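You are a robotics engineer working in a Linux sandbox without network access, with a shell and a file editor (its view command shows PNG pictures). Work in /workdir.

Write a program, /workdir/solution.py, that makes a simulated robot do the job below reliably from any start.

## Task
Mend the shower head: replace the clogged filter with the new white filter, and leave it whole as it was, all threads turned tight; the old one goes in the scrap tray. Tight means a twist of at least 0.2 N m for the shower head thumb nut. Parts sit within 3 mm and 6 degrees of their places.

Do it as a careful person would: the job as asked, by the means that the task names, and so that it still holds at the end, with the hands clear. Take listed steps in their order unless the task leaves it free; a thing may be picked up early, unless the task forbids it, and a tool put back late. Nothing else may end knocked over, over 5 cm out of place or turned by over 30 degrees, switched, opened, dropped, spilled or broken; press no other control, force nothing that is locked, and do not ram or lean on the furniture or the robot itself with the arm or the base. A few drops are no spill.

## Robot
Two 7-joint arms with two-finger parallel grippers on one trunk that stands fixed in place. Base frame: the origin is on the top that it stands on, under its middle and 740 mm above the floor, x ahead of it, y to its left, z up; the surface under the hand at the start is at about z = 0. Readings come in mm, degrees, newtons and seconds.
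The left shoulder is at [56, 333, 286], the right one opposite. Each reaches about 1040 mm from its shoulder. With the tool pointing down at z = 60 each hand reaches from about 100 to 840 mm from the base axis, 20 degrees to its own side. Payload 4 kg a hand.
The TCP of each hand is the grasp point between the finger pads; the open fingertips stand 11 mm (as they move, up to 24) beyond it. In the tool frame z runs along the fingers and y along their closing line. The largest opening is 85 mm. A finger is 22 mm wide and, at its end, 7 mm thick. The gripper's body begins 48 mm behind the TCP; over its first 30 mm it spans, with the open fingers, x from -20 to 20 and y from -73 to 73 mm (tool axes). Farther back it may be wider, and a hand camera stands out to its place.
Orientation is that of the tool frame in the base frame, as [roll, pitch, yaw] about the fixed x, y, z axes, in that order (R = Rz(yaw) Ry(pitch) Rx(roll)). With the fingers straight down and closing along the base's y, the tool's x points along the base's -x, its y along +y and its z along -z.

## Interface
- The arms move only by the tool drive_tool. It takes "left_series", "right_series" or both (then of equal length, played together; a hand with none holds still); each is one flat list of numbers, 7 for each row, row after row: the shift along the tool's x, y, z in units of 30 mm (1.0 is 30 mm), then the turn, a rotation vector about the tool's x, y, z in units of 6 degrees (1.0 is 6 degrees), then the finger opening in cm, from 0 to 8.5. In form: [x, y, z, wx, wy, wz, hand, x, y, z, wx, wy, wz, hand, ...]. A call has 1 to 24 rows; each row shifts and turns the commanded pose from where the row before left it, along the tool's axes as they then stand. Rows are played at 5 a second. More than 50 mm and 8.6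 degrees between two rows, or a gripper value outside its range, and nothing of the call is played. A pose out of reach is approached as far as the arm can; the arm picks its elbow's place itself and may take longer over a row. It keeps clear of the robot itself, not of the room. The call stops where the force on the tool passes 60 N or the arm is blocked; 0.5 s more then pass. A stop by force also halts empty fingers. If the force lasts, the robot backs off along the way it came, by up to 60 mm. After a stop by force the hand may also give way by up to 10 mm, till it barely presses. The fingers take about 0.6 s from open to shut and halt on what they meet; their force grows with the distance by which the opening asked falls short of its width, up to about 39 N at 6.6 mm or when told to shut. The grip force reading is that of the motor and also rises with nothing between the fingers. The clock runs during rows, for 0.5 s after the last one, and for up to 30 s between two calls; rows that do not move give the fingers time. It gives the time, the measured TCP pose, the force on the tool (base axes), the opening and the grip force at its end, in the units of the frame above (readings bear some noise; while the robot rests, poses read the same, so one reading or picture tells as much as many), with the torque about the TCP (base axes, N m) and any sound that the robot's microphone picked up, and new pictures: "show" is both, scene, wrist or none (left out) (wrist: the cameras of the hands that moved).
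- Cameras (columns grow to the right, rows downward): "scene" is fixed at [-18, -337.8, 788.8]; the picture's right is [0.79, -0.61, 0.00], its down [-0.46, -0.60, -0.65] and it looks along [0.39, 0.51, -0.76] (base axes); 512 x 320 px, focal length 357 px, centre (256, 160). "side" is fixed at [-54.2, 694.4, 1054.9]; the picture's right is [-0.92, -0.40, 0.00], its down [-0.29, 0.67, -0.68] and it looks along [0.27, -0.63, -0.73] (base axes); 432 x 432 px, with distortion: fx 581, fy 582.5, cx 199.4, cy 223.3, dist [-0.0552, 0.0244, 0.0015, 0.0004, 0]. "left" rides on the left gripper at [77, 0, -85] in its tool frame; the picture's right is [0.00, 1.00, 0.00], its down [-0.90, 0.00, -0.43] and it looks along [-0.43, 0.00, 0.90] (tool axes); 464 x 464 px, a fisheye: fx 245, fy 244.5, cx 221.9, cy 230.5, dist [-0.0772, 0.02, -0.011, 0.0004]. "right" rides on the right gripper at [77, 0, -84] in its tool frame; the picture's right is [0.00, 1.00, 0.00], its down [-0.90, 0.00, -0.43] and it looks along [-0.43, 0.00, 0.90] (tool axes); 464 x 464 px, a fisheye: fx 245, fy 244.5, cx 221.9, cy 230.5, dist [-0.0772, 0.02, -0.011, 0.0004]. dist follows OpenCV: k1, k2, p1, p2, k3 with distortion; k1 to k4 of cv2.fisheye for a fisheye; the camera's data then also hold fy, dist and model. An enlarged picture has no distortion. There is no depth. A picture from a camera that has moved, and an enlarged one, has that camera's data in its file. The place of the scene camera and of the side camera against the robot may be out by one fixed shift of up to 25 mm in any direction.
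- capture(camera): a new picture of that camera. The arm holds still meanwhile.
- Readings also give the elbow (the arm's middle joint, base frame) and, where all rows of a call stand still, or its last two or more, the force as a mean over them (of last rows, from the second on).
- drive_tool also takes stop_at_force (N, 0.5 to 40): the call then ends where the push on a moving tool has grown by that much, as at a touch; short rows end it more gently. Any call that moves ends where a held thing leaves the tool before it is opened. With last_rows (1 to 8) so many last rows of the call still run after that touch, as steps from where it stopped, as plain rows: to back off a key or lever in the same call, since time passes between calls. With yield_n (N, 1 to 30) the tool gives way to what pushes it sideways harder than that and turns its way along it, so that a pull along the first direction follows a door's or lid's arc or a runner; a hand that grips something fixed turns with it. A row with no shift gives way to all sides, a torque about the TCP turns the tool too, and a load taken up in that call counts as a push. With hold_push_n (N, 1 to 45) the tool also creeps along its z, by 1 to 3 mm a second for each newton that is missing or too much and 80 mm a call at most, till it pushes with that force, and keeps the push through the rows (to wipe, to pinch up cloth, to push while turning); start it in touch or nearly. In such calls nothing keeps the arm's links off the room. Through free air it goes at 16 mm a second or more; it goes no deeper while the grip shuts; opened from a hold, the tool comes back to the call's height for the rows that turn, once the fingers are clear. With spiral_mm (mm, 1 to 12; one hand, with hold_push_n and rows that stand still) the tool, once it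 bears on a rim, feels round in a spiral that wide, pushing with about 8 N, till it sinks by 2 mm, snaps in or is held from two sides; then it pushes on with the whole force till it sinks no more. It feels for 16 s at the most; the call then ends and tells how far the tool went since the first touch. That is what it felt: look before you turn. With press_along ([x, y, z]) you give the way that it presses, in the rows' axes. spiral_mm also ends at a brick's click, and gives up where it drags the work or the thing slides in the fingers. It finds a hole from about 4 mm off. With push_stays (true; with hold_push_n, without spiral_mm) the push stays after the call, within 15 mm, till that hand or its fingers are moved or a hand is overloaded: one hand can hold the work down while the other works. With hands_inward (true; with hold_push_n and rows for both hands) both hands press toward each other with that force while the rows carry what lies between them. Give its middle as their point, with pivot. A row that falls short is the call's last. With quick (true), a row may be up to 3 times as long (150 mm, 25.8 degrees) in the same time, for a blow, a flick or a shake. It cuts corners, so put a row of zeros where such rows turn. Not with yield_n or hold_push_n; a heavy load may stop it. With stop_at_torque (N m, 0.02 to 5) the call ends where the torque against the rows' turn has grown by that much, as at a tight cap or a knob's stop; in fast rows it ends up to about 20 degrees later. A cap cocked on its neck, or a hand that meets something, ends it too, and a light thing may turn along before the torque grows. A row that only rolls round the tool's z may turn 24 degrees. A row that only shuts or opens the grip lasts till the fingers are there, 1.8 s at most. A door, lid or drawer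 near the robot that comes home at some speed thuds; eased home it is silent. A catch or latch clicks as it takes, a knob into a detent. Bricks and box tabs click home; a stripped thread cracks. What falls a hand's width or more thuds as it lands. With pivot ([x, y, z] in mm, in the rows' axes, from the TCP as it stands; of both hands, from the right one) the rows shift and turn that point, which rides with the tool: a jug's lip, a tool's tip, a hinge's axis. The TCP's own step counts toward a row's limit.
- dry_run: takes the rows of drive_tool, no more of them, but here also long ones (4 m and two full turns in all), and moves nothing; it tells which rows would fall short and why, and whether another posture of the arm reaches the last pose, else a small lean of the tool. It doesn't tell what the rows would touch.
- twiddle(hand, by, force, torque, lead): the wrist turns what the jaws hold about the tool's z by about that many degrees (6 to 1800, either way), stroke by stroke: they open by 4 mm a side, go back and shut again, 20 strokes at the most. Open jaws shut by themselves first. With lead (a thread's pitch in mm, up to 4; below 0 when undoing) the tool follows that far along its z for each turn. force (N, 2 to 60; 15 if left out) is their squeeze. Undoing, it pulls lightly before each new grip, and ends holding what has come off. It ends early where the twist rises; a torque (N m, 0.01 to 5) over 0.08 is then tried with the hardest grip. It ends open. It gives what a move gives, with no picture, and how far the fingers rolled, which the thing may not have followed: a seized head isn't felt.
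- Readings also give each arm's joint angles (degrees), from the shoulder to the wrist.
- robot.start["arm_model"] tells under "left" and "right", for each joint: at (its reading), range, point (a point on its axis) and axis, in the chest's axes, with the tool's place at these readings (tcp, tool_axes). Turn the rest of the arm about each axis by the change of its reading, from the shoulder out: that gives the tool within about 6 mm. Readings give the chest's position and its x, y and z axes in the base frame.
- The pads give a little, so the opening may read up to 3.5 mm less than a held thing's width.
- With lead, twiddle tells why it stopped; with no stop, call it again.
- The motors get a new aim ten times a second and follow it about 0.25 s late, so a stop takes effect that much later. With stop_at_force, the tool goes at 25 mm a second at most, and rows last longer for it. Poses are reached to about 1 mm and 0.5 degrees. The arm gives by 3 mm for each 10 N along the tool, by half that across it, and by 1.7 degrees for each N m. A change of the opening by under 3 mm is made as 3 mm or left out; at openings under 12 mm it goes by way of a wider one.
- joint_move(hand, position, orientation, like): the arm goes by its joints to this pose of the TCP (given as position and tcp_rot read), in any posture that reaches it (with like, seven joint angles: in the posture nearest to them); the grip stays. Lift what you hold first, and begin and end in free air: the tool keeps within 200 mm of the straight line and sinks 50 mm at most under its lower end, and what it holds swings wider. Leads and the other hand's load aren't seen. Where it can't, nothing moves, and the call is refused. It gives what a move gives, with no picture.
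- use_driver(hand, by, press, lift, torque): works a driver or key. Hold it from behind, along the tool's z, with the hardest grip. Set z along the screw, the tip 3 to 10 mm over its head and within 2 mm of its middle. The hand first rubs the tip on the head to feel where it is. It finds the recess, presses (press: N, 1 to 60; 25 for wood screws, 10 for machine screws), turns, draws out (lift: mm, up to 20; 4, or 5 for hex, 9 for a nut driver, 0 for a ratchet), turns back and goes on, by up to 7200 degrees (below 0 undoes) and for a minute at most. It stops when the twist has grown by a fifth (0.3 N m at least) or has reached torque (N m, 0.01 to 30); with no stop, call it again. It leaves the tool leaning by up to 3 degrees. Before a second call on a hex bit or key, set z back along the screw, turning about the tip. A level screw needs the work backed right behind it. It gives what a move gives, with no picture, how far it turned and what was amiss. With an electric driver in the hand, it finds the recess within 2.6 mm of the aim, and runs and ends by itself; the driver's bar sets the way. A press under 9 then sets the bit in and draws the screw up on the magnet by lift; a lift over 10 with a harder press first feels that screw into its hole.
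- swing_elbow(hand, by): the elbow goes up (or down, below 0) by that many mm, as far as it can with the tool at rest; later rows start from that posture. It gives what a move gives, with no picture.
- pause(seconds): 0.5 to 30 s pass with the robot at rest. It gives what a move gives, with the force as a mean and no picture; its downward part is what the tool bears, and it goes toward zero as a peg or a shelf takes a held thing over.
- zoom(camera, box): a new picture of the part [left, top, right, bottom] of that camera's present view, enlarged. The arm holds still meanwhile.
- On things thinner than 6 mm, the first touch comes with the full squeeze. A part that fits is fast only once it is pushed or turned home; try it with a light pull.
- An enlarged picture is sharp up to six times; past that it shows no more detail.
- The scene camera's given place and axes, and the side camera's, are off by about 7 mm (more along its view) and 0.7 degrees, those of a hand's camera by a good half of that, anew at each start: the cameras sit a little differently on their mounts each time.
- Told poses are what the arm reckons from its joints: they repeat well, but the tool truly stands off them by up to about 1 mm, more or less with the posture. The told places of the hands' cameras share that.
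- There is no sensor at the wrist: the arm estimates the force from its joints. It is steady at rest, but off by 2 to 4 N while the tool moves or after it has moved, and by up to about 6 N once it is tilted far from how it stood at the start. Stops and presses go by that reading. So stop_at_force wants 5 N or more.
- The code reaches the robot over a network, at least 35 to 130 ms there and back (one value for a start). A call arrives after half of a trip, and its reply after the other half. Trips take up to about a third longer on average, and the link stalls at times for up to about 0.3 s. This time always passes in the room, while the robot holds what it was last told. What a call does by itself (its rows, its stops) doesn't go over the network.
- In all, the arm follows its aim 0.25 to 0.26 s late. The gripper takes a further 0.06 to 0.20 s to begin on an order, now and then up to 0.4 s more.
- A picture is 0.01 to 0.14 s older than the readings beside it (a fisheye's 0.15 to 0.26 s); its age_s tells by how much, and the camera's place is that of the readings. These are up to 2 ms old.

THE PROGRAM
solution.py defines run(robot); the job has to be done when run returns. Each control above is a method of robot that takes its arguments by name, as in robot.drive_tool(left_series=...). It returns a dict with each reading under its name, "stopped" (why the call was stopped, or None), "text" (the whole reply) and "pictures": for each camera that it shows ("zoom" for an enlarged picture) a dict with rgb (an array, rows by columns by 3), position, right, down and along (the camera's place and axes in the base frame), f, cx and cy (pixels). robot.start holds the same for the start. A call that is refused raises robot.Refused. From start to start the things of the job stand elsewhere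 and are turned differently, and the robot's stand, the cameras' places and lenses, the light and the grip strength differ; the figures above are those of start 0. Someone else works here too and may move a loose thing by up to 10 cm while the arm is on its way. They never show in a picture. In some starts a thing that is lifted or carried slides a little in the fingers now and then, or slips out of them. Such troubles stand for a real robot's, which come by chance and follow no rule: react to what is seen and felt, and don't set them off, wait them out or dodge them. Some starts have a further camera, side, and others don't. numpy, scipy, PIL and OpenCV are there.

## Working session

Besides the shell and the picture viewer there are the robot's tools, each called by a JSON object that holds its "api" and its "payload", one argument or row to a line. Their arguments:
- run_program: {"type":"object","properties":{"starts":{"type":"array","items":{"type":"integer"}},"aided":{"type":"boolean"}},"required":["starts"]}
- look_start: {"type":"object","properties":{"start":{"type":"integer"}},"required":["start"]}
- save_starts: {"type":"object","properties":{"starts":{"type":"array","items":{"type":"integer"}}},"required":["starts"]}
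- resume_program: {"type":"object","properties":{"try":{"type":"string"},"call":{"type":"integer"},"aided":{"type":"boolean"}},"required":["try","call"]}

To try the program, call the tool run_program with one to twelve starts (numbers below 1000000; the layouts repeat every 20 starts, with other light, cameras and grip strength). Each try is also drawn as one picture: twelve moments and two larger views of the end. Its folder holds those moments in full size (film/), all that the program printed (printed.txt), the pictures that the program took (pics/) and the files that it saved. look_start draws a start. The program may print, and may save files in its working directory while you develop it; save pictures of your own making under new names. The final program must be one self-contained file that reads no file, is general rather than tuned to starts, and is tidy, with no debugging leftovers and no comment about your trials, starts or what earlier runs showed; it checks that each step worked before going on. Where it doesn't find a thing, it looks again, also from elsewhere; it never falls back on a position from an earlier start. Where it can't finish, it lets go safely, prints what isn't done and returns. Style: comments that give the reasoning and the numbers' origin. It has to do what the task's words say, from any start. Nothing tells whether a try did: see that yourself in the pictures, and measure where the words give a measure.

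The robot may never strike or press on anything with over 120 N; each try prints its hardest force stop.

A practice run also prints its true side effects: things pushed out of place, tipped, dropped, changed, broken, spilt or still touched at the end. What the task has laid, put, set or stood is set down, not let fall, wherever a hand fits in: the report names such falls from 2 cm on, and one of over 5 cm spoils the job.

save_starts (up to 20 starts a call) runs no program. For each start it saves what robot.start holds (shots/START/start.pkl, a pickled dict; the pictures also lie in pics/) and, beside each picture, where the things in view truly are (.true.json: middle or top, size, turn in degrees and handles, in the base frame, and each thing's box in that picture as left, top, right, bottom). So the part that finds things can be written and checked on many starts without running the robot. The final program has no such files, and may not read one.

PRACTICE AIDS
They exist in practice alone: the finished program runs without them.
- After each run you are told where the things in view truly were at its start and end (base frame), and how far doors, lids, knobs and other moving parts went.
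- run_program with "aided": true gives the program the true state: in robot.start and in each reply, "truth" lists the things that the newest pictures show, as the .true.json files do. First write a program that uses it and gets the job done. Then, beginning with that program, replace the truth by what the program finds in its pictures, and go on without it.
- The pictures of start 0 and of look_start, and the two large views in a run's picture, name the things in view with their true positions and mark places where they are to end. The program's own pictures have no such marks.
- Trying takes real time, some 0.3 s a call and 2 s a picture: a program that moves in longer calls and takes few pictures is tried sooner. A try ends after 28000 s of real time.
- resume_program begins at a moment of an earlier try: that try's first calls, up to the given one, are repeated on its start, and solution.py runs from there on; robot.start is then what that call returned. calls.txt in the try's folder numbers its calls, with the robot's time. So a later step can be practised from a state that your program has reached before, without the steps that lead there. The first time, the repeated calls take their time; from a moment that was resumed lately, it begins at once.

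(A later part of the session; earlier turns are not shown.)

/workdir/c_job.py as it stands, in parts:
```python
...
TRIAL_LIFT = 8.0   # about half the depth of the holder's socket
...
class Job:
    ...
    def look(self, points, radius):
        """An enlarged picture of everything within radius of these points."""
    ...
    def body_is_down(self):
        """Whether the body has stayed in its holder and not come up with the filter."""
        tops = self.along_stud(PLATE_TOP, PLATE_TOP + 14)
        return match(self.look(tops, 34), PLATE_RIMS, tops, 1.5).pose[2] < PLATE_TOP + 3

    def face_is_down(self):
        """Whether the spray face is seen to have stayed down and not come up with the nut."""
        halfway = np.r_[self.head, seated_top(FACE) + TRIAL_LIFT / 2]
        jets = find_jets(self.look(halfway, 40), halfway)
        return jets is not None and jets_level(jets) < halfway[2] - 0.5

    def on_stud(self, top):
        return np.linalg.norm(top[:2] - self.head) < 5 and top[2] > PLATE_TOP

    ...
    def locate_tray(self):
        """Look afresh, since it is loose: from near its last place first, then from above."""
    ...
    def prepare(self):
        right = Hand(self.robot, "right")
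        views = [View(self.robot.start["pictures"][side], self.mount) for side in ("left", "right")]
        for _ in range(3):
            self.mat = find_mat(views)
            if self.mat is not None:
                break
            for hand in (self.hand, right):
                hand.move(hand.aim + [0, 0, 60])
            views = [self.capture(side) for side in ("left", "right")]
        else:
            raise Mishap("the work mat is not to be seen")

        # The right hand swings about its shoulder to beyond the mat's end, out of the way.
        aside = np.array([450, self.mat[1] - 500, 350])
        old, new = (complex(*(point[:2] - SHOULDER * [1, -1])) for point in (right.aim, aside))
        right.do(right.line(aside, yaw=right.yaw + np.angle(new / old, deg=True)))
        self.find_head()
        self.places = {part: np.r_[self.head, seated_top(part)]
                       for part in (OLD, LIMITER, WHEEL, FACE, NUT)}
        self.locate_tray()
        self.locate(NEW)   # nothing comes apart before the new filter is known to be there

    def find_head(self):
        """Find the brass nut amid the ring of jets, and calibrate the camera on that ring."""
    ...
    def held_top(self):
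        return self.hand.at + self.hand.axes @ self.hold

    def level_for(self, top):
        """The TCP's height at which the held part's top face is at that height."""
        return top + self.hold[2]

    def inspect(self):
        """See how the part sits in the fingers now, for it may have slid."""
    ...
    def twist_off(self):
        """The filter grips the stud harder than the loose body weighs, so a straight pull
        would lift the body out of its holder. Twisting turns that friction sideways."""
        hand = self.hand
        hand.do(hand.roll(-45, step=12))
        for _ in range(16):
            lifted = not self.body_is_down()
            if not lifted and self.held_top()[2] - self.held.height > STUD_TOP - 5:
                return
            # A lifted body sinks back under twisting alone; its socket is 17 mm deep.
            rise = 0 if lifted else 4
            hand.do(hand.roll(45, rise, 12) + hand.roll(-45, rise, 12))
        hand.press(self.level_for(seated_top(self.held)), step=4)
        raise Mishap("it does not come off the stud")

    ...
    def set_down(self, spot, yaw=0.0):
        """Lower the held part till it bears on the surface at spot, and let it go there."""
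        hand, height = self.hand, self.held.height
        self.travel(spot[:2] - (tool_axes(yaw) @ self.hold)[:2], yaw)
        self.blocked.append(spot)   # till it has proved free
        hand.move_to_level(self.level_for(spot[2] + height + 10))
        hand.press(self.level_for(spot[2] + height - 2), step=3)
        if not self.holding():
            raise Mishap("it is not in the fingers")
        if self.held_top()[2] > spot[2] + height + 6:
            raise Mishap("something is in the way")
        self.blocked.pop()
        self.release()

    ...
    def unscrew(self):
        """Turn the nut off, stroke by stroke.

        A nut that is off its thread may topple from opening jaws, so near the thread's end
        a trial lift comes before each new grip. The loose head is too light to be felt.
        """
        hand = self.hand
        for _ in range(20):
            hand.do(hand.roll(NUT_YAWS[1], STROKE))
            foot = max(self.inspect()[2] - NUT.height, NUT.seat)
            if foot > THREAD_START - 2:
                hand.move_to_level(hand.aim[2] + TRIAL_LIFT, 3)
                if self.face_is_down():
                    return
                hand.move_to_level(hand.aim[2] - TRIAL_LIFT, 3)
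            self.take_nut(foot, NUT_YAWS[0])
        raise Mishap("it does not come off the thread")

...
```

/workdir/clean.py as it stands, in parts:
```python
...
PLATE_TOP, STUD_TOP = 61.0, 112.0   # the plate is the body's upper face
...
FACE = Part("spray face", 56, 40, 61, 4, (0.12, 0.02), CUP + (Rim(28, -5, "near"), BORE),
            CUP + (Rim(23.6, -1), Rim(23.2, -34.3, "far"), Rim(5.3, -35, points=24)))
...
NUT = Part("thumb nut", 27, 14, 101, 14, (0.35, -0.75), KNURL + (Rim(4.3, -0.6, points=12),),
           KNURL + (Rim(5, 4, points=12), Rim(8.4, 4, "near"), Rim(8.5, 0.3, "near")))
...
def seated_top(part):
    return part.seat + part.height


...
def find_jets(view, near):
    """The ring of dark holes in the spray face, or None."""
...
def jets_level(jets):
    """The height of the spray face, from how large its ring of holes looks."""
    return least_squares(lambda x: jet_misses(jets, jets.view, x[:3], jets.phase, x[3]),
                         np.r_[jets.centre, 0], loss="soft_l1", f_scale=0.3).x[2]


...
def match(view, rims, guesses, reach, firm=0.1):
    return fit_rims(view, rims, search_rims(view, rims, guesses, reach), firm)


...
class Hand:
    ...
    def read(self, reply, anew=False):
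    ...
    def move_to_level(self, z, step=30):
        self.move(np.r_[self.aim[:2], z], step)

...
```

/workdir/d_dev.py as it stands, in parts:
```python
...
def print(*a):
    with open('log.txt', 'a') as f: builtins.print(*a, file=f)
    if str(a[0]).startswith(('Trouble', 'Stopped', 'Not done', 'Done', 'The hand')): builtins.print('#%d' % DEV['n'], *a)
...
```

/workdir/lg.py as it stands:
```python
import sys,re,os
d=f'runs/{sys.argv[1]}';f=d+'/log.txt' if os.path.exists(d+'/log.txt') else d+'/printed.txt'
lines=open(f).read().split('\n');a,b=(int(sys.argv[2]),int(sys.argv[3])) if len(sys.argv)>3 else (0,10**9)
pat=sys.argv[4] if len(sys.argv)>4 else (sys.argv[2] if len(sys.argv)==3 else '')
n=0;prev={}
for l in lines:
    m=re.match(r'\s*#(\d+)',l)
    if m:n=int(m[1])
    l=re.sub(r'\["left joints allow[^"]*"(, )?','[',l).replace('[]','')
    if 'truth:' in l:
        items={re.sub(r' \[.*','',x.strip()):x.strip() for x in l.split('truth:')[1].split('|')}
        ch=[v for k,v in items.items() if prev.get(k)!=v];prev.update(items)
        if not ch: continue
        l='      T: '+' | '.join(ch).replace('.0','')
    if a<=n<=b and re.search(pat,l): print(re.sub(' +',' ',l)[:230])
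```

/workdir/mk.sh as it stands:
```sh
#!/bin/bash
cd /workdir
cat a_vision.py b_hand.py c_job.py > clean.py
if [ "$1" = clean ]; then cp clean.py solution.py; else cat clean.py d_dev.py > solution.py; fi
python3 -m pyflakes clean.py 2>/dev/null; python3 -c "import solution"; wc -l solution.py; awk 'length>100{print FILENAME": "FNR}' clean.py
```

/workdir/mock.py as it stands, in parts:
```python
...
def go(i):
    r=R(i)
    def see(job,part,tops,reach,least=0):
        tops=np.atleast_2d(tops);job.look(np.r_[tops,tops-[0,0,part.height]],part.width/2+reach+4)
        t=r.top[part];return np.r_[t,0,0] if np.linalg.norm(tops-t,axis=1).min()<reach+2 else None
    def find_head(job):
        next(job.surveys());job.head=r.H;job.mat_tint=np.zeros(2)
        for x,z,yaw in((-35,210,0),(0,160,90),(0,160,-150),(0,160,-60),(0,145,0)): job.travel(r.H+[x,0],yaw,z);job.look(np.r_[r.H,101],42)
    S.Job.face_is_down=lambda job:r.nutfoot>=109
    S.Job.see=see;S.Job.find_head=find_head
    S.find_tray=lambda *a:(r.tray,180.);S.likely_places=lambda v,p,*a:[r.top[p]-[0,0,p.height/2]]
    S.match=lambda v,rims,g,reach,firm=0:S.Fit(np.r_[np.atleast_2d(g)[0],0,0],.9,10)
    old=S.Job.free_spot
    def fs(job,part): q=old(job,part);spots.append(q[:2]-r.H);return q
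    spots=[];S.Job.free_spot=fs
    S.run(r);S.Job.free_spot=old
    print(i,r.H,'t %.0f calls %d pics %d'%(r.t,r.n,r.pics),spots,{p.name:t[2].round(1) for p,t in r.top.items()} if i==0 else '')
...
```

```bash
cd /workdir && python3 - <<'E'
c=open('/workdir/c_job.py').read()
def rep(a,b):
    global c
    assert c.count(a)==1,(c.count(a),a)
    c=c.replace(a,b)
old=c[c.index('    def face_is_down(self):'):c.index('    def on_stud(self, top):')]
rep(old,'''    def nut_is_free(self):
        """Whether the lifted nut is seen over the stud's tip.

        A nut on its thread either slides in the fingers or takes the whole head along, so
        the tip's height is judged from the spray face.
        """
        foot = self.inspect()[2] - NUT.height
        halfway = np.r_[self.head, seated_top(FACE) + TRIAL_LIFT / 2]
        jets = find_jets(self.look(halfway, 40), halfway)
        return jets is not None and foot - jets_level(jets) > STUD_TOP - seated_top(FACE) + 0.5

''')
rep('''                if self.face_is_down():
                    return
                hand.move_to_level(hand.aim[2] - TRIAL_LIFT, 3)
''','''                if self.nut_is_free():
                    return
                hand.move_to_level(self.level_for(foot + NUT.height), 3)
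''')
rep('''            lifted = not self.body_is_down()
            if not lifted and self.held_top()[2] - self.held.height > STUD_TOP - 5:
                return
''','''            lifted = not self.body_is_down()
            if not lifted and self.inspect()[2] - self.held.height > STUD_TOP:
                return
''')
rep('''        self.blocked.append(spot)   # till it has proved free
''','''        with contextlib.suppress(Mishap):   # if it can't be made out, it goes down by feel alone
            self.inspect()
        self.blocked.append(spot)   # till it has proved free
''')
rep('''        self.locate_tray()
        self.inspect()
        middle, bearing = self.tray
        self.set_down(''','''        self.locate_tray()
        middle, bearing = self.tray
        self.set_down(''')
open('/workdir/c_job.py','w').write(c)
m=open('/workdir/mock.py').read()
m=m.replace("S.Job.face_is_down=","S.Job.nut_is_free=")
open('/workdir/mock.py','w').write(m)
E
./mk.sh && python3 mock.py | tail -2
for r in 022_start48 022_start53; do n=$(grep -B1 'did not close' runs/$r/log.txt | grep -oE '#[0-9]+' | tr -d '#' | head -1); python3 lg.py $r $((n-9)) $((n+14)) | grep -vE 'settle|take_posture' | cut -c1-200; echo; done; grep -h ' jets ' runs/022_*/log.txt runs/019_*/log.txt | awk '{print $2}' | sort -n | tr '\n' ' '
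```

```text
1282 solution.py
Done: the white filter is in, the nut is tight and the clogged filter is in the tray.
3 [330. 160.] t 626 calls 307 pics 108 [array([65., 95.]), array([115., 165.]), array([105.,  25.]), array([ 65., 255.])] 
 #322 t457 look_down_on>travel at [328.9, 159.6, 175.2] aim [329. 159.2 175. ] yaw 0 w 51.6 g 0 F [1.3, -0.7, -0.2] Mz 0.08 q [ 75 16 53 122 -16 50 -12]
 T: flow limiter [331, 160] z[73, 84] tilt0 | swirl wheel [330, 159] z[84, 95] tilt0 | body [330, 160] z[9, 112] tilt0
 fit[73] swirl wheel [329. 158.37 95.07 0.09 -0.01] sup 0.71 lead 48
===== put on the spray face call 323
 #324 t459 look_down_on>travel at [405.9, 345.2, 174.4] aim [405.6 344.8 175. ] yaw 0 w 51.6 g 0 F [1.4, -1.4, 0.5] Mz 0.02 q [ 38 20 53 117 -20 52 26]
 fit[74] spray face [405.32 344.81 48.84 0.01 0.15] sup 0.79 lead 94
 #326 t460 bring>fetch at [405.8, 344.9, 174.3] aim [405.75 345. 174.7 ] yaw 0 w 74.9 g 0 F [1.3, -1.2, 0.6] Mz 0.01 
 #327 t465 bring>fetch at [405.1, 344.1, 90.7] aim [405.3 344.8 90.9] yaw 0 w 74.9 g 0 F [0.8, 0.0, 1.3] Mz 0.07 
 fit[75] spray face [405.42 344.59 49.33 0.01 0.09] sup 0.86 lead 118
 #329 t467 bring>fetch at [405.8, 344.7, 51.4] aim [405.4 344.6 50.9] yaw -0 w 74.9 g 0 F [1.8, 0.0, 1.3] Mz 0.04 
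 #331 t469 fetch>shut_on at [405.2, 344.3, 51.3] aim [405.25 344.4 51.05] yaw -0 w 42.7 g 0 F [1.9, -1.0, 1.9] Mz 0.01 
Trouble with the spray face: the fingers did not close on it
 #332 t471 let_go>release at [405.2, 344.3, 51.3] aim [405.25 344.4 51.05] yaw -0 w 68.9 g 0 F [2.0, -1.1, 1.9] Mz 0.03 
 #333 t473 let_go>release at [405.5, 344.4, 175.2] aim [405.2 344.4 175. ] yaw -0 w 68.9 g 0 F [2.3, 0.2, -0.4] Mz 0.06 
 #336 t481 look_down_on>travel at [404.7, 344.8, 173.6] aim [405.3 344.8 175. ] yaw 15 w 68.9 g 0 F [1.4, -0.3, 1.3] Mz 0.13 q [ 21 16 29 117 -10 49 -1]
 T: spray face [484, 346] z[9, 49] tilt0
 #339 t492 look_down_on>travel at [405.5, 344.2, 174.6] aim [405.3 344.8 175. ] yaw 105 w 68.9 g 0 F [1.3, -0.1, -0.2] Mz 0.05 q [ 55 44 94 118 -47 72 -47]
 REST[79] spray face [435.12 351.21 37.04] up [-0.78 0.62 0.02] sup 0.02
 #344 t510 surveys>travel at [325.1, 94.1, 330.1] aim [325. 95. 330.] yaw 0 w 68.9 g 0 F [1.4, 0.1, -0.5] Mz 0.03 q [ 55 6 15 96 -2 78 -39]

 #321 t462 look_down_on>travel at [420.9, 345.5, 175.2] aim [420.8 345.2 175. ] yaw 0 w 41.6 g 0 F [0.8, -0.2, 0.4] Mz 0.16 q [ 22 18 31 114 -12 51 15]
 fit[76] swirl wheel [420.53 344.81 20.54 0.08 0.24] sup 0.89 lead 88
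 #323 t463 bring>fetch at [420.8, 345.2, 175.3] aim [420.85 345.35 175.1 ] yaw 0 w 57.6 g 0 F [0.8, -0.2, 0.5] Mz 0.16 
 #324 t469 bring>fetch at [420.3, 344.7, 64.1] aim [420.5 344.8 64.2] yaw 0 w 57.6 g 0 F [0.1, 0.0, 3.1] Mz 0.06 
 fit[77] swirl wheel [420.4 345.41 20.12 0.08 0.14] sup 0.85 lead 80
 #326 t471 bring>fetch at [420.5, 345.0, 34.4] aim [420.4 345.4 34.2] yaw 0 w 57.6 g 0 F [-0.5, -0.2, 0.5] Mz 0.11 
 #330 t475 fetch>shut_on at [419.9, 345.7, 33.6] aim [420.05 345.65 33.9 ] yaw 0 w 26.9 g 0 F [1.1, 2.0, 1.5] Mz 0.04 
Trouble with the swirl wheel: the fingers did not close on it
 #331 t476 let_go>release at [419.9, 345.7, 33.7] aim [420.05 345.65 33.9 ] yaw 0 w 51.5 g 0 F [1.0, 1.9, 1.5] Mz 0.06 
 #332 t479 let_go>release at [420.0, 345.8, 175.0] aim [420. 345.6 175. ] yaw 0 w 51.5 g 0 F [-2.4, -0.7, -0.2] Mz 0.09 
 #335 t487 look_down_on>travel at [419.4, 346.2, 173.9] aim [420.5 344.8 175. ] yaw 15 w 51.5 g 0 F [0.5, 1.7, -0.1] Mz 0.08 q [ 21 18 31 115 -12 50 0]
 T: swirl wheel [478, 370] z[9, 20] tilt0
 #338 t491 look_down_on>travel at [420.5, 344.9, 175.2] aim [420.5 344.8 175. ] yaw 105 w 51.5 g 0 F [-0.9, -0.7, 0.6] Mz 0.02 q [ 53 49 96 115 -50 78 -45]
 REST[81] swirl wheel [408.22 350.07 29.21] up [-0.34 -0.94 -0. ] sup 0.02
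 colour fails swirl wheel
 colour fails swirl wheel
 #343 t501 surveys>travel at [330.3, 94.8, 329.8] aim [330. 95. 330.] yaw -0 w 51.5 g 0 F [-0.3, -0.3, 0.1] Mz 0.08 q [ 55 7 16 95 -2 79 -38]

100.1 100.2 100.5 100.5 100.5 100.6 100.6 100.6 100.7 100.8 100.9 100.9 101.0 101.0 101.0 101.0 101.1 101.2 101.2 101.3 101.3 101.3 101.3 101.5 101.7 106.4 106.4 106.5 106.6 106.8 106.9 106.9 107.0 107.0 107.1 107.2 107.2 107.3 107.3 107.3 107.3 107.4 107.4 107.5 107.6 107.7 107.7 107.8 107.8 107.9 108.0 108.0 108.0 108.1 108.3 108.4 108.4 108.4 108.5 108.6 108.6 108.6 108.6 108.7 108.7 108.8 108.8 108.9 108.9 109.1 109.1 109.1 109.1 109.2 109.3 109.3 109.5 109.7 109.7 109.9 109.9 110.0 110.3 
```

{"api": "run_program", "payload": {
  "starts": [44,56,57,58,59,60,61,62,63,64,65,66],
  "aided": true
}}

```text
start 44: the program ran to its end; ended at 711 s after 471 calls; force stops 0; side effects: none; picture: runs/023_start44/film.png
truly, at the start (base frame, mm): white filter middle [468.0, -30.0, 15.0], turned 45.0 degrees; spray face middle [330.0, 160.0, 81.0], turned -90.0 degrees; shower head thumb nut middle [330.0, 160.0, 108.0], turned -90.0 degrees; scrap tray top [310.0, -120.0, 13.0], turned -90.0 degrees; scrap tray middle [310.0, -120.0, 20.0], turned -90.0 degrees; shower head leaflet middle [644.0, 193.0, 133.0], turned -89.0 degrees; shower head body middle [330.0, 160.0, 61.0], turned -90.0 degrees; shower head parts board middle [360.0, 160.0, 13.0], turned -90.0 degrees
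truly, at the end (base frame, mm): white filter middle [330.0, 160.0, 67.0], turned 46.0 degrees; spray face middle [330.0, 160.0, 81.0], turned -80.0 degrees; shower head thumb nut middle [330.0, 160.0, 108.0], turned 168.0 degrees; clogged filter middle [311.0, -119.0, 19.0], turned -87.0 degrees; scrap tray top [310.0, -120.0, 13.0], turned -90.0 degrees; shower head body middle [330.0, 160.0, 61.0], turned -91.0 degrees; shower head parts board middle [360.0, 160.0, 13.0], turned -90.0 degrees; scrap tray middle [310.0, -120.0, 20.0], turned -90.0 degrees; shower head leaflet middle [644.0, 193.0, 133.0], turned -89.0 degrees
#471 Done: the white filter is in, the nut is tight and the clogged filter is in the tray.

start 56: the program ran to its end; ended at 680 s after 473 calls; force stops 0; side effects: none; picture: runs/023_start56/film.png
truly, at the start (base frame, mm): white filter middle [465.0, 0.0, 15.0], turned 61.0 degrees; spray face middle [330.0, 160.0, 81.0], turned -90.0 degrees; shower head thumb nut middle [330.0, 160.0, 108.0], turned -90.0 degrees; scrap tray top [310.0, -120.0, 13.0], turned -90.0 degrees; shower head body middle [330.0, 160.0, 61.0], turned -90.0 degrees; scrap tray middle [310.0, -120.0, 20.0], turned -90.0 degrees; shower head parts board middle [360.0, 160.0, 13.0], turned -90.0 degrees; shower head leaflet middle [637.0, 160.0, 133.0], turned -90.0 degrees
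truly, at the end (base frame, mm): white filter middle [329.0, 160.0, 67.0], turned 60.0 degrees; spray face middle [329.0, 160.0, 81.0], turned -89.0 degrees; shower head thumb nut middle [330.0, 160.0, 108.0], turned -111.0 degrees; clogged filter middle [311.0, -120.0, 19.0], turned -88.0 degrees; scrap tray top [310.0, -120.0, 13.0], turned -90.0 degrees; shower head body middle [330.0, 160.0, 61.0], turned -94.0 degrees; shower head parts board middle [360.0, 160.0, 13.0], turned -90.0 degrees; scrap tray middle [310.0, -120.0, 20.0], turned -90.0 degrees; shower head leaflet middle [637.0, 160.0, 133.0], turned -90.0 degrees
#473 Done: the white filter is in, the nut is tight and the clogged filter is in the tray.

start 57: the program ran to its end; ended at 741 s after 495 calls; force stops 0; side effects: none; picture: runs/023_start57/film.png
truly, at the start (base frame, mm): white filter middle [428.0, -5.0, 15.0], turned 177.0 degrees; spray face middle [330.0, 160.0, 81.0], turned -90.0 degrees; shower head thumb nut middle [330.0, 160.0, 108.0], turned -90.0 degrees; scrap tray top [310.0, -120.0, 13.0], turned -90.0 degrees; scrap tray middle [310.0, -120.0, 20.0], turned -90.0 degrees; shower head body middle [330.0, 160.0, 61.0], turned -90.0 degrees; shower head parts board middle [360.0, 160.0, 13.0], turned -90.0 degrees; shower head leaflet middle [646.0, 141.0, 133.0], turned -90.0 degrees
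truly, at the end (base frame, mm): white filter middle [330.0, 160.0, 67.0], turned 176.0 degrees; spray face middle [330.0, 160.0, 81.0], turned -90.0 degrees; shower head thumb nut middle [330.0, 160.0, 108.0], turned -106.0 degrees; clogged filter middle [312.0, -119.0, 19.0], turned -87.0 degrees; scrap tray top [310.0, -120.0, 13.0], turned -90.0 degrees; shower head body middle [330.0, 160.0, 61.0], turned -93.0 degrees; shower head parts board middle [360.0, 160.0, 13.0], turned -90.0 degrees; scrap tray middle [310.0, -120.0, 20.0], turned -90.0 degrees; shower head leaflet middle [646.0, 141.0, 133.0], turned -90.0 degrees
#230 Trouble with the white filter: it has been moved
#495 Done: the white filter is in, the nut is tight and the clogged filter is in the tray.

start 58: the program ran to its end; ended at 721 s after 499 calls; force stops 0; side effects: none; picture: runs/023_start58/film.png
truly, at the start (base frame, mm): white filter middle [270.0, -72.0, 15.0], turned -13.0 degrees; spray face middle [280.0, 110.0, 81.0], turned -90.0 degrees; shower head thumb nut middle [280.0, 110.0, 108.0], turned -90.0 degrees; scrap tray top [260.0, -170.0, 13.0], turned -90.0 degrees; shower head leaflet middle [587.0, 110.0, 133.0], turned -90.0 degrees; shower head body middle [280.0, 110.0, 61.0], turned -90.0 degrees; scrap tray middle [260.0, -170.0, 20.0], turned -90.0 degrees; shower head parts board middle [310.0, 110.0, 13.0], turned -90.0 degrees
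truly, at the end (base frame, mm): white filter middle [280.0, 110.0, 67.0], turned 73.0 degrees; spray face middle [280.0, 109.0, 81.0], turned -95.0 degrees; shower head thumb nut middle [280.0, 109.0, 108.0], turned 36.0 degrees; clogged filter middle [261.0, -171.0, 19.0], turned -89.0 degrees; scrap tray top [260.0, -170.0, 13.0], turned -90.0 degrees; shower head body middle [280.0, 109.0, 61.0], turned -93.0 degrees; shower head parts board middle [310.0, 110.0, 13.0], turned -90.0 degrees; scrap tray middle [260.0, -170.0, 20.0], turned -90.0 degrees; shower head leaflet middle [587.0, 110.0, 133.0], turned -90.0 degrees
#315 Trouble with the swirl wheel: it has been moved
#499 Done: the white filter is in, the nut is tight and the clogged filter is in the tray.

start 59: the program ran to its end; ended at 695 s after 461 calls; force stops 0; side effects: none; picture: runs/023_start59/film.png
truly, at the start (base frame, mm): white filter middle [320.0, 68.0, 15.0], turned 65.0 degrees; spray face middle [330.0, 260.0, 81.0], turned -90.0 degrees; shower head thumb nut middle [330.0, 260.0, 108.0], turned -90.0 degrees; scrap tray top [310.0, -20.0, 13.0], turned -90.0 degrees; scrap tray middle [310.0, -20.0, 20.0], turned -90.0 degrees; shower head body middle [330.0, 260.0, 61.0], turned -90.0 degrees; shower head parts board middle [360.0, 260.0, 13.0], turned -90.0 degrees; shower head leaflet middle [637.0, 260.0, 133.0], turned -90.0 degrees
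truly, at the end (base frame, mm): white filter middle [330.0, 260.0, 67.0], turned 154.0 degrees; spray face middle [330.0, 261.0, 81.0], turned -69.0 degrees; shower head thumb nut middle [330.0, 260.0, 108.0], turned 6.0 degrees; clogged filter middle [312.0, -21.0, 19.0], turned -88.0 degrees; scrap tray top [310.0, -20.0, 13.0], turned -90.0 degrees; shower head body middle [330.0, 260.0, 61.0], turned -93.0 degrees; shower head parts board middle [360.0, 260.0, 13.0], turned -90.0 degrees; scrap tray middle [310.0, -20.0, 20.0], turned -90.0 degrees; shower head leaflet middle [637.0, 260.0, 133.0], turned -90.0 degrees
#461 Done: the white filter is in, the nut is tight and the clogged filter is in the tray.

start 60: the program ran to its end; ended at 730 s after 493 calls; force stops 0; side effects: none; picture: runs/023_start60/film.png
truly, at the start (base frame, mm): white filter middle [459.0, -40.0, 15.0], turned -8.0 degrees; spray face middle [330.0, 110.0, 81.0], turned -90.0 degrees; shower head thumb nut middle [330.0, 110.0, 108.0], turned -90.0 degrees; scrap tray top [310.0, -170.0, 13.0], turned -90.0 degrees; scrap tray middle [310.0, -170.0, 20.0], turned -90.0 degrees; shower head body middle [330.0, 110.0, 61.0], turned -90.0 degrees; shower head parts board middle [360.0, 110.0, 13.0], turned -90.0 degrees; shower head leaflet middle [637.0, 110.0, 133.0], turned -90.0 degrees
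truly, at the end (base frame, mm): white filter middle [330.0, 110.0, 67.0], turned -9.0 degrees; spray face middle [330.0, 110.0, 81.0], turned -90.0 degrees; shower head thumb nut middle [330.0, 110.0, 108.0], turned 89.0 degrees; clogged filter middle [310.0, -169.0, 19.0], turned -81.0 degrees; scrap tray top [310.0, -170.0, 13.0], turned -90.0 degrees; shower head body middle [330.0, 110.0, 61.0], turned -94.0 degrees; shower head parts board middle [360.0, 110.0, 13.0], turned -90.0 degrees; scrap tray middle [310.0, -170.0, 20.0], turned -90.0 degrees; shower head leaflet middle [637.0, 110.0, 133.0], turned -90.0 degrees
#397 Trouble with the thumb nut: stopped in row 7 (left hand): the held thing left the tool; the commanded pose is now the measured one
#493 Done: the white filter is in, the nut is tight and the clogged filter is in the tray.

start 61: the program ran to its end; ended at 666 s after 454 calls; force stops 0; side effects: none; picture: runs/023_start61/film.png
truly, at the start (base frame, mm): white filter middle [433.0, -13.0, 15.0], turned 17.0 degrees; spray face middle [330.0, 210.0, 81.0], turned -90.0 degrees; shower head thumb nut middle [330.0, 210.0, 108.0], turned -90.0 degrees; scrap tray top [310.0, -70.0, 13.0], turned -90.0 degrees; scrap tray middle [310.0, -70.0, 20.0], turned -90.0 degrees; shower head body middle [330.0, 210.0, 61.0], turned -90.0 degrees; shower head parts board middle [360.0, 210.0, 13.0], turned -90.0 degrees; shower head leaflet middle [645.0, 253.0, 133.0], turned -89.0 degrees
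truly, at the end (base frame, mm): white filter middle [330.0, 211.0, 67.0], turned 16.0 degrees; spray face middle [330.0, 210.0, 81.0], turned -90.0 degrees; shower head thumb nut middle [330.0, 210.0, 108.0], turned -122.0 degrees; clogged filter middle [312.0, -70.0, 19.0], turned -89.0 degrees; scrap tray top [310.0, -70.0, 13.0], turned -90.0 degrees; shower head body middle [330.0, 210.0, 61.0], turned -93.0 degrees; shower head parts board middle [360.0, 210.0, 13.0], turned -90.0 degrees; scrap tray middle [310.0, -70.0, 20.0], turned -90.0 degrees; shower head leaflet middle [645.0, 253.0, 133.0], turned -89.0 degrees
#454 Done: the white filter is in, the nut is tight and the clogged filter is in the tray.

start 62: the program ran to its end; ended at 650 s after 460 calls; force stops 0; side effects: none; picture: runs/023_start62/film.png
truly, at the start (base frame, mm): white filter middle [400.0, -111.0, 15.0], turned -39.0 degrees; spray face middle [330.0, 110.0, 81.0], turned -90.0 degrees; shower head thumb nut middle [330.0, 110.0, 108.0], turned -90.0 degrees; scrap tray top [310.0, -170.0, 13.0], turned -90.0 degrees; shower head body middle [330.0, 110.0, 61.0], turned -90.0 degrees; scrap tray middle [310.0, -170.0, 20.0], turned -90.0 degrees; shower head parts board middle [360.0, 110.0, 13.0], turned -90.0 degrees; shower head leaflet middle [639.0, 123.0, 133.0], turned -91.0 degrees
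truly, at the end (base frame, mm): white filter middle [330.0, 111.0, 67.0], turned -41.0 degrees; spray face middle [330.0, 110.0, 81.0], turned -88.0 degrees; shower head thumb nut middle [330.0, 110.0, 108.0], turned -137.0 degrees; clogged filter middle [313.0, -170.0, 19.0], turned -88.0 degrees; scrap tray top [310.0, -170.0, 13.0], turned -90.0 degrees; shower head body middle [330.0, 110.0, 61.0], turned -94.0 degrees; shower head parts board middle [360.0, 110.0, 13.0], turned -90.0 degrees; scrap tray middle [310.0, -170.0, 20.0], turned -90.0 degrees; shower head leaflet middle [639.0, 123.0, 133.0], turned -91.0 degrees
#460 Done: the white filter is in, the nut is tight and the clogged filter is in the tray.

start 63: the program ran to its end; ended at 735 s after 481 calls; force stops 0; side effects: none; picture: runs/023_start63/film.png
truly, at the start (base frame, mm): white filter middle [347.0, -28.0, 15.0], turned 96.0 degrees; spray face middle [330.0, 160.0, 81.0], turned -90.0 degrees; shower head thumb nut middle [330.0, 160.0, 108.0], turned -90.0 degrees; scrap tray top [310.0, -120.0, 13.0], turned -90.0 degrees; scrap tray middle [310.0, -120.0, 20.0], turned -90.0 degrees; shower head body middle [330.0, 160.0, 61.0], turned -90.0 degrees; shower head parts board middle [360.0, 160.0, 13.0], turned -90.0 degrees; shower head leaflet middle [637.0, 160.0, 133.0], turned -90.0 degrees
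truly, at the end (base frame, mm): white filter middle [330.0, 160.0, 67.0], turned -179.0 degrees; spray face middle [330.0, 160.0, 81.0], turned -90.0 degrees; shower head thumb nut middle [330.0, 160.0, 108.0], turned 25.0 degrees; clogged filter middle [312.0, -120.0, 19.0], turned -85.0 degrees; scrap tray top [310.0, -120.0, 13.0], turned -90.0 degrees; shower head body middle [330.0, 160.0, 61.0], turned -93.0 degrees; shower head parts board middle [360.0, 160.0, 13.0], turned -90.0 degrees; scrap tray middle [310.0, -120.0, 20.0], turned -90.0 degrees; shower head leaflet middle [637.0, 160.0, 133.0], turned -90.0 degrees
#355 Trouble with the spray face: stopped in row 4 (left hand): the held thing left the tool; the commanded pose is now the measured one
#481 Done: the white filter is in, the nut is tight and the clogged filter is in the tray.

start 64: the program ran to its end; ended at 766 s after 506 calls; force stops 0; side effects: none; picture: runs/023_start64/film.png
truly, at the start (base frame, mm): white filter middle [468.0, -30.0, 15.0], turned 45.0 degrees; spray face middle [330.0, 160.0, 81.0], turned -90.0 degrees; shower head thumb nut middle [330.0, 160.0, 108.0], turned -90.0 degrees; scrap tray top [310.0, -120.0, 13.0], turned -90.0 degrees; scrap tray middle [310.0, -120.0, 20.0], turned -90.0 degrees; shower head body middle [330.0, 160.0, 61.0], turned -90.0 degrees; shower head parts board middle [360.0, 160.0, 13.0], turned -90.0 degrees; shower head leaflet middle [644.0, 193.0, 133.0], turned -89.0 degrees
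truly, at the end (base frame, mm): white filter middle [331.0, 160.0, 67.0], turned 21.0 degrees; spray face middle [330.0, 160.0, 81.0], turned -85.0 degrees; shower head thumb nut middle [330.0, 160.0, 108.0], turned 0.0 degrees; clogged filter middle [313.0, -120.0, 19.0], turned -78.0 degrees; scrap tray top [310.0, -120.0, 13.0], turned -90.0 degrees; shower head body middle [330.0, 160.0, 61.0], turned -94.0 degrees; shower head parts board middle [360.0, 160.0, 13.0], turned -90.0 degrees; scrap tray middle [310.0, -120.0, 20.0], turned -90.0 degrees; shower head leaflet middle [644.0, 193.0, 133.0], turned -89.0 degrees
#161 Trouble with the flow limiter: stopped in row 6 (left hand): the held thing left the tool; the commanded pose is now the measured one
#249 Trouble with the white filter: stopped in row 12 (left hand): the held thing left the tool; the commanded pose is now the measured one
#506 Done: the white filter is in, the nut is tight and the clogged filter is in the tray.

start 65: the program ran to its end; ended at 709 s after 484 calls; force stops 0; side effects: none; picture: runs/023_start65/film.png
truly, at the start (base frame, mm): white filter middle [343.0, -36.0, 15.0], turned -126.0 degrees; spray face middle [280.0, 160.0, 81.0], turned -90.0 degrees; shower head thumb nut middle [280.0, 160.0, 108.0], turned -90.0 degrees; scrap tray top [260.0, -120.0, 13.0], turned -90.0 degrees; shower head body middle [280.0, 160.0, 61.0], turned -90.0 degrees; shower head leaflet middle [589.0, 123.0, 133.0], turned -90.0 degrees; scrap tray middle [260.0, -120.0, 20.0], turned -90.0 degrees; shower head parts board middle [310.0, 160.0, 13.0], turned -90.0 degrees
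truly, at the end (base frame, mm): white filter middle [280.0, 160.0, 67.0], turned -142.0 degrees; spray face middle [281.0, 161.0, 81.0], turned -90.0 degrees; shower head thumb nut middle [280.0, 160.0, 108.0], turned -150.0 degrees; clogged filter middle [262.0, -120.0, 19.0], turned -78.0 degrees; scrap tray top [260.0, -120.0, 13.0], turned -90.0 degrees; shower head body middle [280.0, 160.0, 61.0], turned -93.0 degrees; shower head parts board middle [310.0, 160.0, 13.0], turned -90.0 degrees; scrap tray middle [260.0, -120.0, 20.0], turned -90.0 degrees; shower head leaflet middle [589.0, 123.0, 133.0], turned -90.0 degrees
#391 Trouble with the thumb nut: stopped in row 5 (left hand): the held thing left the tool; the commanded pose is now the measured one
#484 Done: the white filter is in, the nut is tight and the clogged filter is in the tray.

start 66: the program ran to its end; ended at 650 s after 453 calls; force stops 0; side effects: none; picture: runs/023_start66/film.png
truly, at the start (base frame, mm): white filter middle [329.0, -7.0, 15.0], turned -12.0 degrees; spray face middle [330.0, 160.0, 81.0], turned -90.0 degrees; shower head thumb nut middle [330.0, 160.0, 108.0], turned -90.0 degrees; scrap tray top [310.0, -120.0, 13.0], turned -90.0 degrees; scrap tray middle [310.0, -120.0, 20.0], turned -90.0 degrees; shower head body middle [330.0, 160.0, 61.0], turned -90.0 degrees; shower head leaflet middle [643.0, 146.0, 133.0], turned -90.0 degrees; shower head parts board middle [360.0, 160.0, 13.0], turned -90.0 degrees
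truly, at the end (base frame, mm): white filter middle [331.0, 160.0, 67.0], turned 42.0 degrees; spray face middle [330.0, 160.0, 81.0], turned -90.0 degrees; shower head thumb nut middle [330.0, 160.0, 108.0], turned -41.0 degrees; clogged filter middle [311.0, -121.0, 19.0], turned -88.0 degrees; scrap tray top [310.0, -120.0, 13.0], turned -90.0 degrees; shower head body middle [330.0, 160.0, 61.0], turned -93.0 degrees; shower head parts board middle [360.0, 160.0, 13.0], turned -90.0 degrees; scrap tray middle [310.0, -120.0, 20.0], turned -90.0 degrees; shower head leaflet middle [643.0, 146.0, 133.0], turned -90.0 degrees
#453 Done: the white filter is in, the nut is tight and the clogged filter is in the tray.
```

```bash
cd /workdir && cat > audit.py <<'E'
import re,glob,sys,numpy as np,collections
sup=collections.defaultdict(list)
for d in sorted(sum((glob.glob(f'runs/{p}_start*') for p in sys.argv[1:]),[])):
    L=open(d+'/log.txt').read().split('\n')
    calls=[]
    for l in L:
        m=re.match(r'\s+#(\d+) t(\d+) (\S+) at \[(.*?)\] aim \[(.*?)\] yaw (\S+) w (\S+) g (\S+) F \[(.*?)\] Mz (\S+)(.*)',l)
        if m: calls.append((int(m[1]),m[3],float(m[7]),np.array(eval(m[9])),float(m[10]),m[11]))
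        m=re.match(r'\s+fit\[\d+\] (.*?) \[.*sup (\S+)',l)
        if m: sup[m[1]].append(float(m[2]))
    bt=[c for c in calls if c[1].endswith('>bears_twist')]
    drop=bt[-2][4]-bt[-1][4] if len(bt)>1 else None
    big=max(calls,key=lambda c:np.linalg.norm(c[3]))
    tw=[re.search(r'rolled: (\S+?)\'',c[5])[1] for c in calls if 'rolled' in c[5]]
    stops=[(c[0],c[1],c[5][:60]) for c in calls if ('STOP' in c[5] or 'reach' in c[5]) and 'rolled' not in c[5] and 'held thing' not in c[5]]
    print(d[5:],'bore %.2f'%drop if drop else '', 'F',big[1],round(np.linalg.norm(big[3])),'twiddle',tw,'nbt',len(bt),stops)
for k,v in sup.items():
    v=np.array(v);g=v[v>0.4];print(k,len(v),'low',np.sort(g)[:12],'n<.4',(v<=.4).sum(),'max of those',v[v<=.4].max() if (v<=.4).any() else '')
E
python3 audit.py 022 023; python3 lg.py 023_start44 66 112 'T: |jets|fit|unscrew at|draw_off at' | cut -c1-170
```

```text
022_start44  F fetch>draw_off 4 twiddle [] nbt 0 [(83, 'park>set_down', ' STOP stopped in row 2 (left hand): the force on the tool ch'), (85, 'let_go>set_down', ' STOP stopped in row 2 (left hand): the force on the tool ch'), (87, 'let_go>set_down', ' STOP stopped in row 3 (left hand): the force on the tool ch'), (89, 'let_go>set_down', ' STOP stopped in row 3 (left hand): the force on the tool ch')]
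022_start45 bore 0.51 F stack>press 24 twiddle ['262.0'] nbt 3 []
022_start46 bore 0.47 F stack>press 24 twiddle ['514.0'] nbt 2 []
022_start47 bore 0.48 F stack>press 26 twiddle ['278.0'] nbt 12 []
022_start48 bore 0.55 F stack>press 27 twiddle ['283.0'] nbt 2 []
022_start49 bore 0.38 F stack>press 25 twiddle ['478.0'] nbt 13 [(405, 'bring>fasten', ' STOP stopped in row 3 (left hand): the torque grew by the a')]
022_start50 bore 0.46 F stack>press 28 twiddle ['500.0'] nbt 14 []
022_start51 bore 0.44 F stack>press 20 twiddle ['559.0'] nbt 14 []
022_start52 bore 0.34 F stack>press 24 twiddle ['526.0'] nbt 14 []
022_start53 bore 0.47 F stack>press 24 twiddle ['493.0'] nbt 2 []
022_start54 bore 0.37 F stack>press 23 twiddle ['504.0'] nbt 5 []
022_start55 bore 0.53 F stack>press 29 twiddle ['260.0'] nbt 2 []
023_start44 bore 0.45 F stack>press 26 twiddle ['278.0'] nbt 11 []
023_start56 bore 0.44 F stack>press 25 twiddle ['215.0'] nbt 13 [(439, 'bring>fasten', ' STOP stopped in row 4 (left hand): the torque grew by the a'), (443, 'bring>fasten', ' STOP stopped in row 10 (left hand): the torque grew by the ')]
023_start57 bore 0.49 F stack>press 27 twiddle ['277.0'] nbt 12 []
023_start58 bore 0.41 F stack>press 27 twiddle ['374.0'] nbt 8 [(474, 'bring>fasten', ' STOP stopped in row 6 (left hand): the torque grew by the a')]
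023_start59 bore 0.62 F stack>press 27 twiddle ['303.0'] nbt 2 []
023_start60 bore 0.34 F stack>press 24 twiddle ['277.0'] nbt 3 []
023_start61 bore 0.41 F stack>press 28 twiddle ['254.0'] nbt 2 []
023_start62 bore 0.40 F stack>press 25 twiddle ['78.0'] nbt 4 [(415, 'bring>fasten', ' STOP stopped in row 8 (left hand): the torque grew by the a')]
023_start63 bore 0.38 F stack>press 29 twiddle ['500.0'] nbt 13 []
023_start64 bore 0.37 F stack>press 24 twiddle ['277.0'] nbt 3 []
023_start65 bore 0.47 F stack>press 28 twiddle ['503.0'] nbt 11 []
023_start66 bore 0.51 F stack>press 26 twiddle ['264.0'] nbt 2 []
filter 411 low [0.77 0.77 0.77 0.78 0.78 0.78 0.78 0.78 0.78 0.78 0.78 0.78] n<.4 10 max of those 0.23
thumb nut 752 low [0.75 0.76 0.76 0.76 0.78 0.79 0.79 0.79 0.79 0.79 0.8  0.8 ] n<.4 27 max of those 0.17
spray face 247 low [0.68 0.75 0.75 0.75 0.76 0.76 0.76 0.77 0.77 0.77 0.77 0.77] n<.4 0 max of those 
swirl wheel 246 low [0.66 0.68 0.68 0.68 0.68 0.68 0.68 0.69 0.69 0.69 0.7  0.7 ] n<.4 1 max of those 0.26
flow limiter 248 low [0.69 0.71 0.72 0.73 0.74 0.74 0.74 0.75 0.75 0.75 0.75 0.75] n<.4 0 max of those 
plate 173 low [0.48 0.48 0.49 0.49 0.51 0.51 0.52 0.52 0.53 0.53 0.53 0.53] n<.4 0 max of those 
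tip 116 low [0.82 0.86 0.88 0.88 0.9  0.9  0.9  0.9  0.9  0.9  0.9  0.9 ] n<.4 0 max of those 
 #66 t125 draw_off>unscrew at [328.5, 158.5, 131.7] aim [328.6 159.5 132.4] yaw 90 w 24.8 g 43 F [-0.4, -0.5, -2.5] Mz 0.05 
 T: spray face [330, 159] z[61, 102] tilt1 | thumb nut [330, 158] z[107, 122] tilt1 | body [330, 159] z[9, 113] tilt1
 fit[19] thumb nut [328.16 157.08 120.63 0.83 0.22] sup 0.82 lead 66
 #68 t126 draw_off>unscrew at [328.3, 159.0, 140.5] aim [328.6 159.5 140.4] yaw 90 w 24.8 g 44 F [0.4, 0.2, -3.9] Mz -0.08 
 T: spray face [330, 159] z[70, 111] tilt1 | thumb nut [330, 158] z[116, 131] tilt1 | body [330, 159] z[18, 122] tilt1
 fit[20] thumb nut [327.92 157.5 129.61 0.91 0.13] sup 0.86 lead 74
 T: spray face [330, 159] z[69, 111] tilt1 | thumb nut [330, 158] z[116, 130] tilt1 | body [330, 159] z[17, 122] tilt1
 jets 108.9 (13)
 #71 t128 draw_off>unscrew at [328.6, 159.0, 131.7] aim [328.5 159.2 131.5] yaw 90 w 24.8 g 44 F [-0.5, -0.8, -3.1] Mz -0.01 
 #74 t137 draw_off>unscrew at [328.7, 159.0, 132.6] aim [328.6 159.5 133.4] yaw 90 w 26.0 g 43 F [-0.7, 1.2, -1.1] Mz 0.02 
 T: spray face [330, 159] z[61, 102] tilt1 | thumb nut [330, 158] z[108, 122] tilt1 | body [330, 159] z[9, 113] tilt1
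 fit[22] thumb nut [328.43 157.46 121.69 0.74 0.28] sup 0.87 lead 76
 #76 t139 draw_off>unscrew at [328.5, 159.2, 141.2] aim [328.6 159.5 141.4] yaw 90 w 24.8 g 44 F [-0.1, 0.2, -4.1] Mz -0.05 
 T: spray face [330, 159] z[70, 111] tilt1 | thumb nut [330, 158] z[117, 131] tilt1 | body [330, 159] z[18, 122] tilt1
 fit[23] thumb nut [327.92 157.91 130.18 0.33 0.1 ] sup 0.87 lead 76
 jets 108.7 (12)
 #79 t141 draw_off>unscrew at [328.3, 159.3, 132.5] aim [328.6 159.4 132.7] yaw 90 w 24.8 g 44 F [-0.2, -0.6, -3.3] Mz 0.04 
 #82 t150 draw_off>unscrew at [328.7, 159.5, 134.1] aim [328.6 159.5 134.4] yaw 90 w 26.8 g 43 F [0.9, -0.6, -1.2] Mz -0.02 
 T: spray face [330, 160] z[61, 102] tilt1 | thumb nut [330, 158] z[109, 124] tilt2 | body [330, 160] z[9, 113] tilt1
 fit[25] thumb nut [328.33 157.55 123.15 1.06 0.1 ] sup 0.86 lead 74
 #84 t151 draw_off>unscrew at [328.9, 159.8, 142.5] aim [328.6 159.5 142.4] yaw 90 w 26.8 g 44 F [-0.1, -0.1, -0.6] Mz -0.01 
 T: swirl wheel [330, 161] z[84, 95] tilt0 | spray face [330, 161] z[61, 101] tilt0 | thumb nut [330, 159] z[117, 132] tilt2 | body [330, 160] z[9, 112] tilt0
 fit[26] thumb nut [328.22 158. 131.22 1.07 0.13] sup 0.88 lead 78
 jets 100.1 (14)
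 #87 t153 fetch>draw_off at [328.7, 159.8, 145.0] aim [328.8 159.6 145.3] yaw 90 w 26.8 g 44 F [0.2, 0.0, 0.2] Mz 0.08 
 T: thumb nut [330, 158] z[120, 135] tilt2
 fit[28] thumb nut [327.78 157.94 133.92 1.13 0.39] sup 0.85 lead 72
 T: thumb nut [391, 255] z[149, 164] tilt1
 fit[29] thumb nut [388.92 254.21 163.6 0.14 -0.86] sup 0.84 lead 70
 T: thumb nut [391, 255] z[9, 23] tilt0
 fit[30] thumb nut [389.92 253.64 24.48 -0.25 0.53] sup 0.83 lead 68
 fit[31] spray face [328.2 159.92 101.33 -0.21 -0.26] sup 0.80 lead 99
 fit[32] spray face [328.49 160.37 101.31 -0.32 -0.14] sup 0.83 lead 108
 #110 t187 fetch>draw_off at [329.4, 160.4, 163.1] aim [329.4 160.2 162.8] yaw -0 w 56.0 g 43 F [0.4, -1.6, -0.6] Mz -0.02 
 T: flow limiter [331, 161] z[73, 84] tilt0 | spray face [330, 161] z[120, 161] tilt0 | clogged filter [330, 160] z[61, 73] tilt0
 fit[33] spray face [327.93 160.2 160.49 -0.07 0.11] sup 0.85 lead 117
 T: spray face [441, 316] z[131, 172] tilt0
 fit[34] spray face [439.75 314.72 171.63 -0.44 -0.06] sup 0.86 lead 119
```

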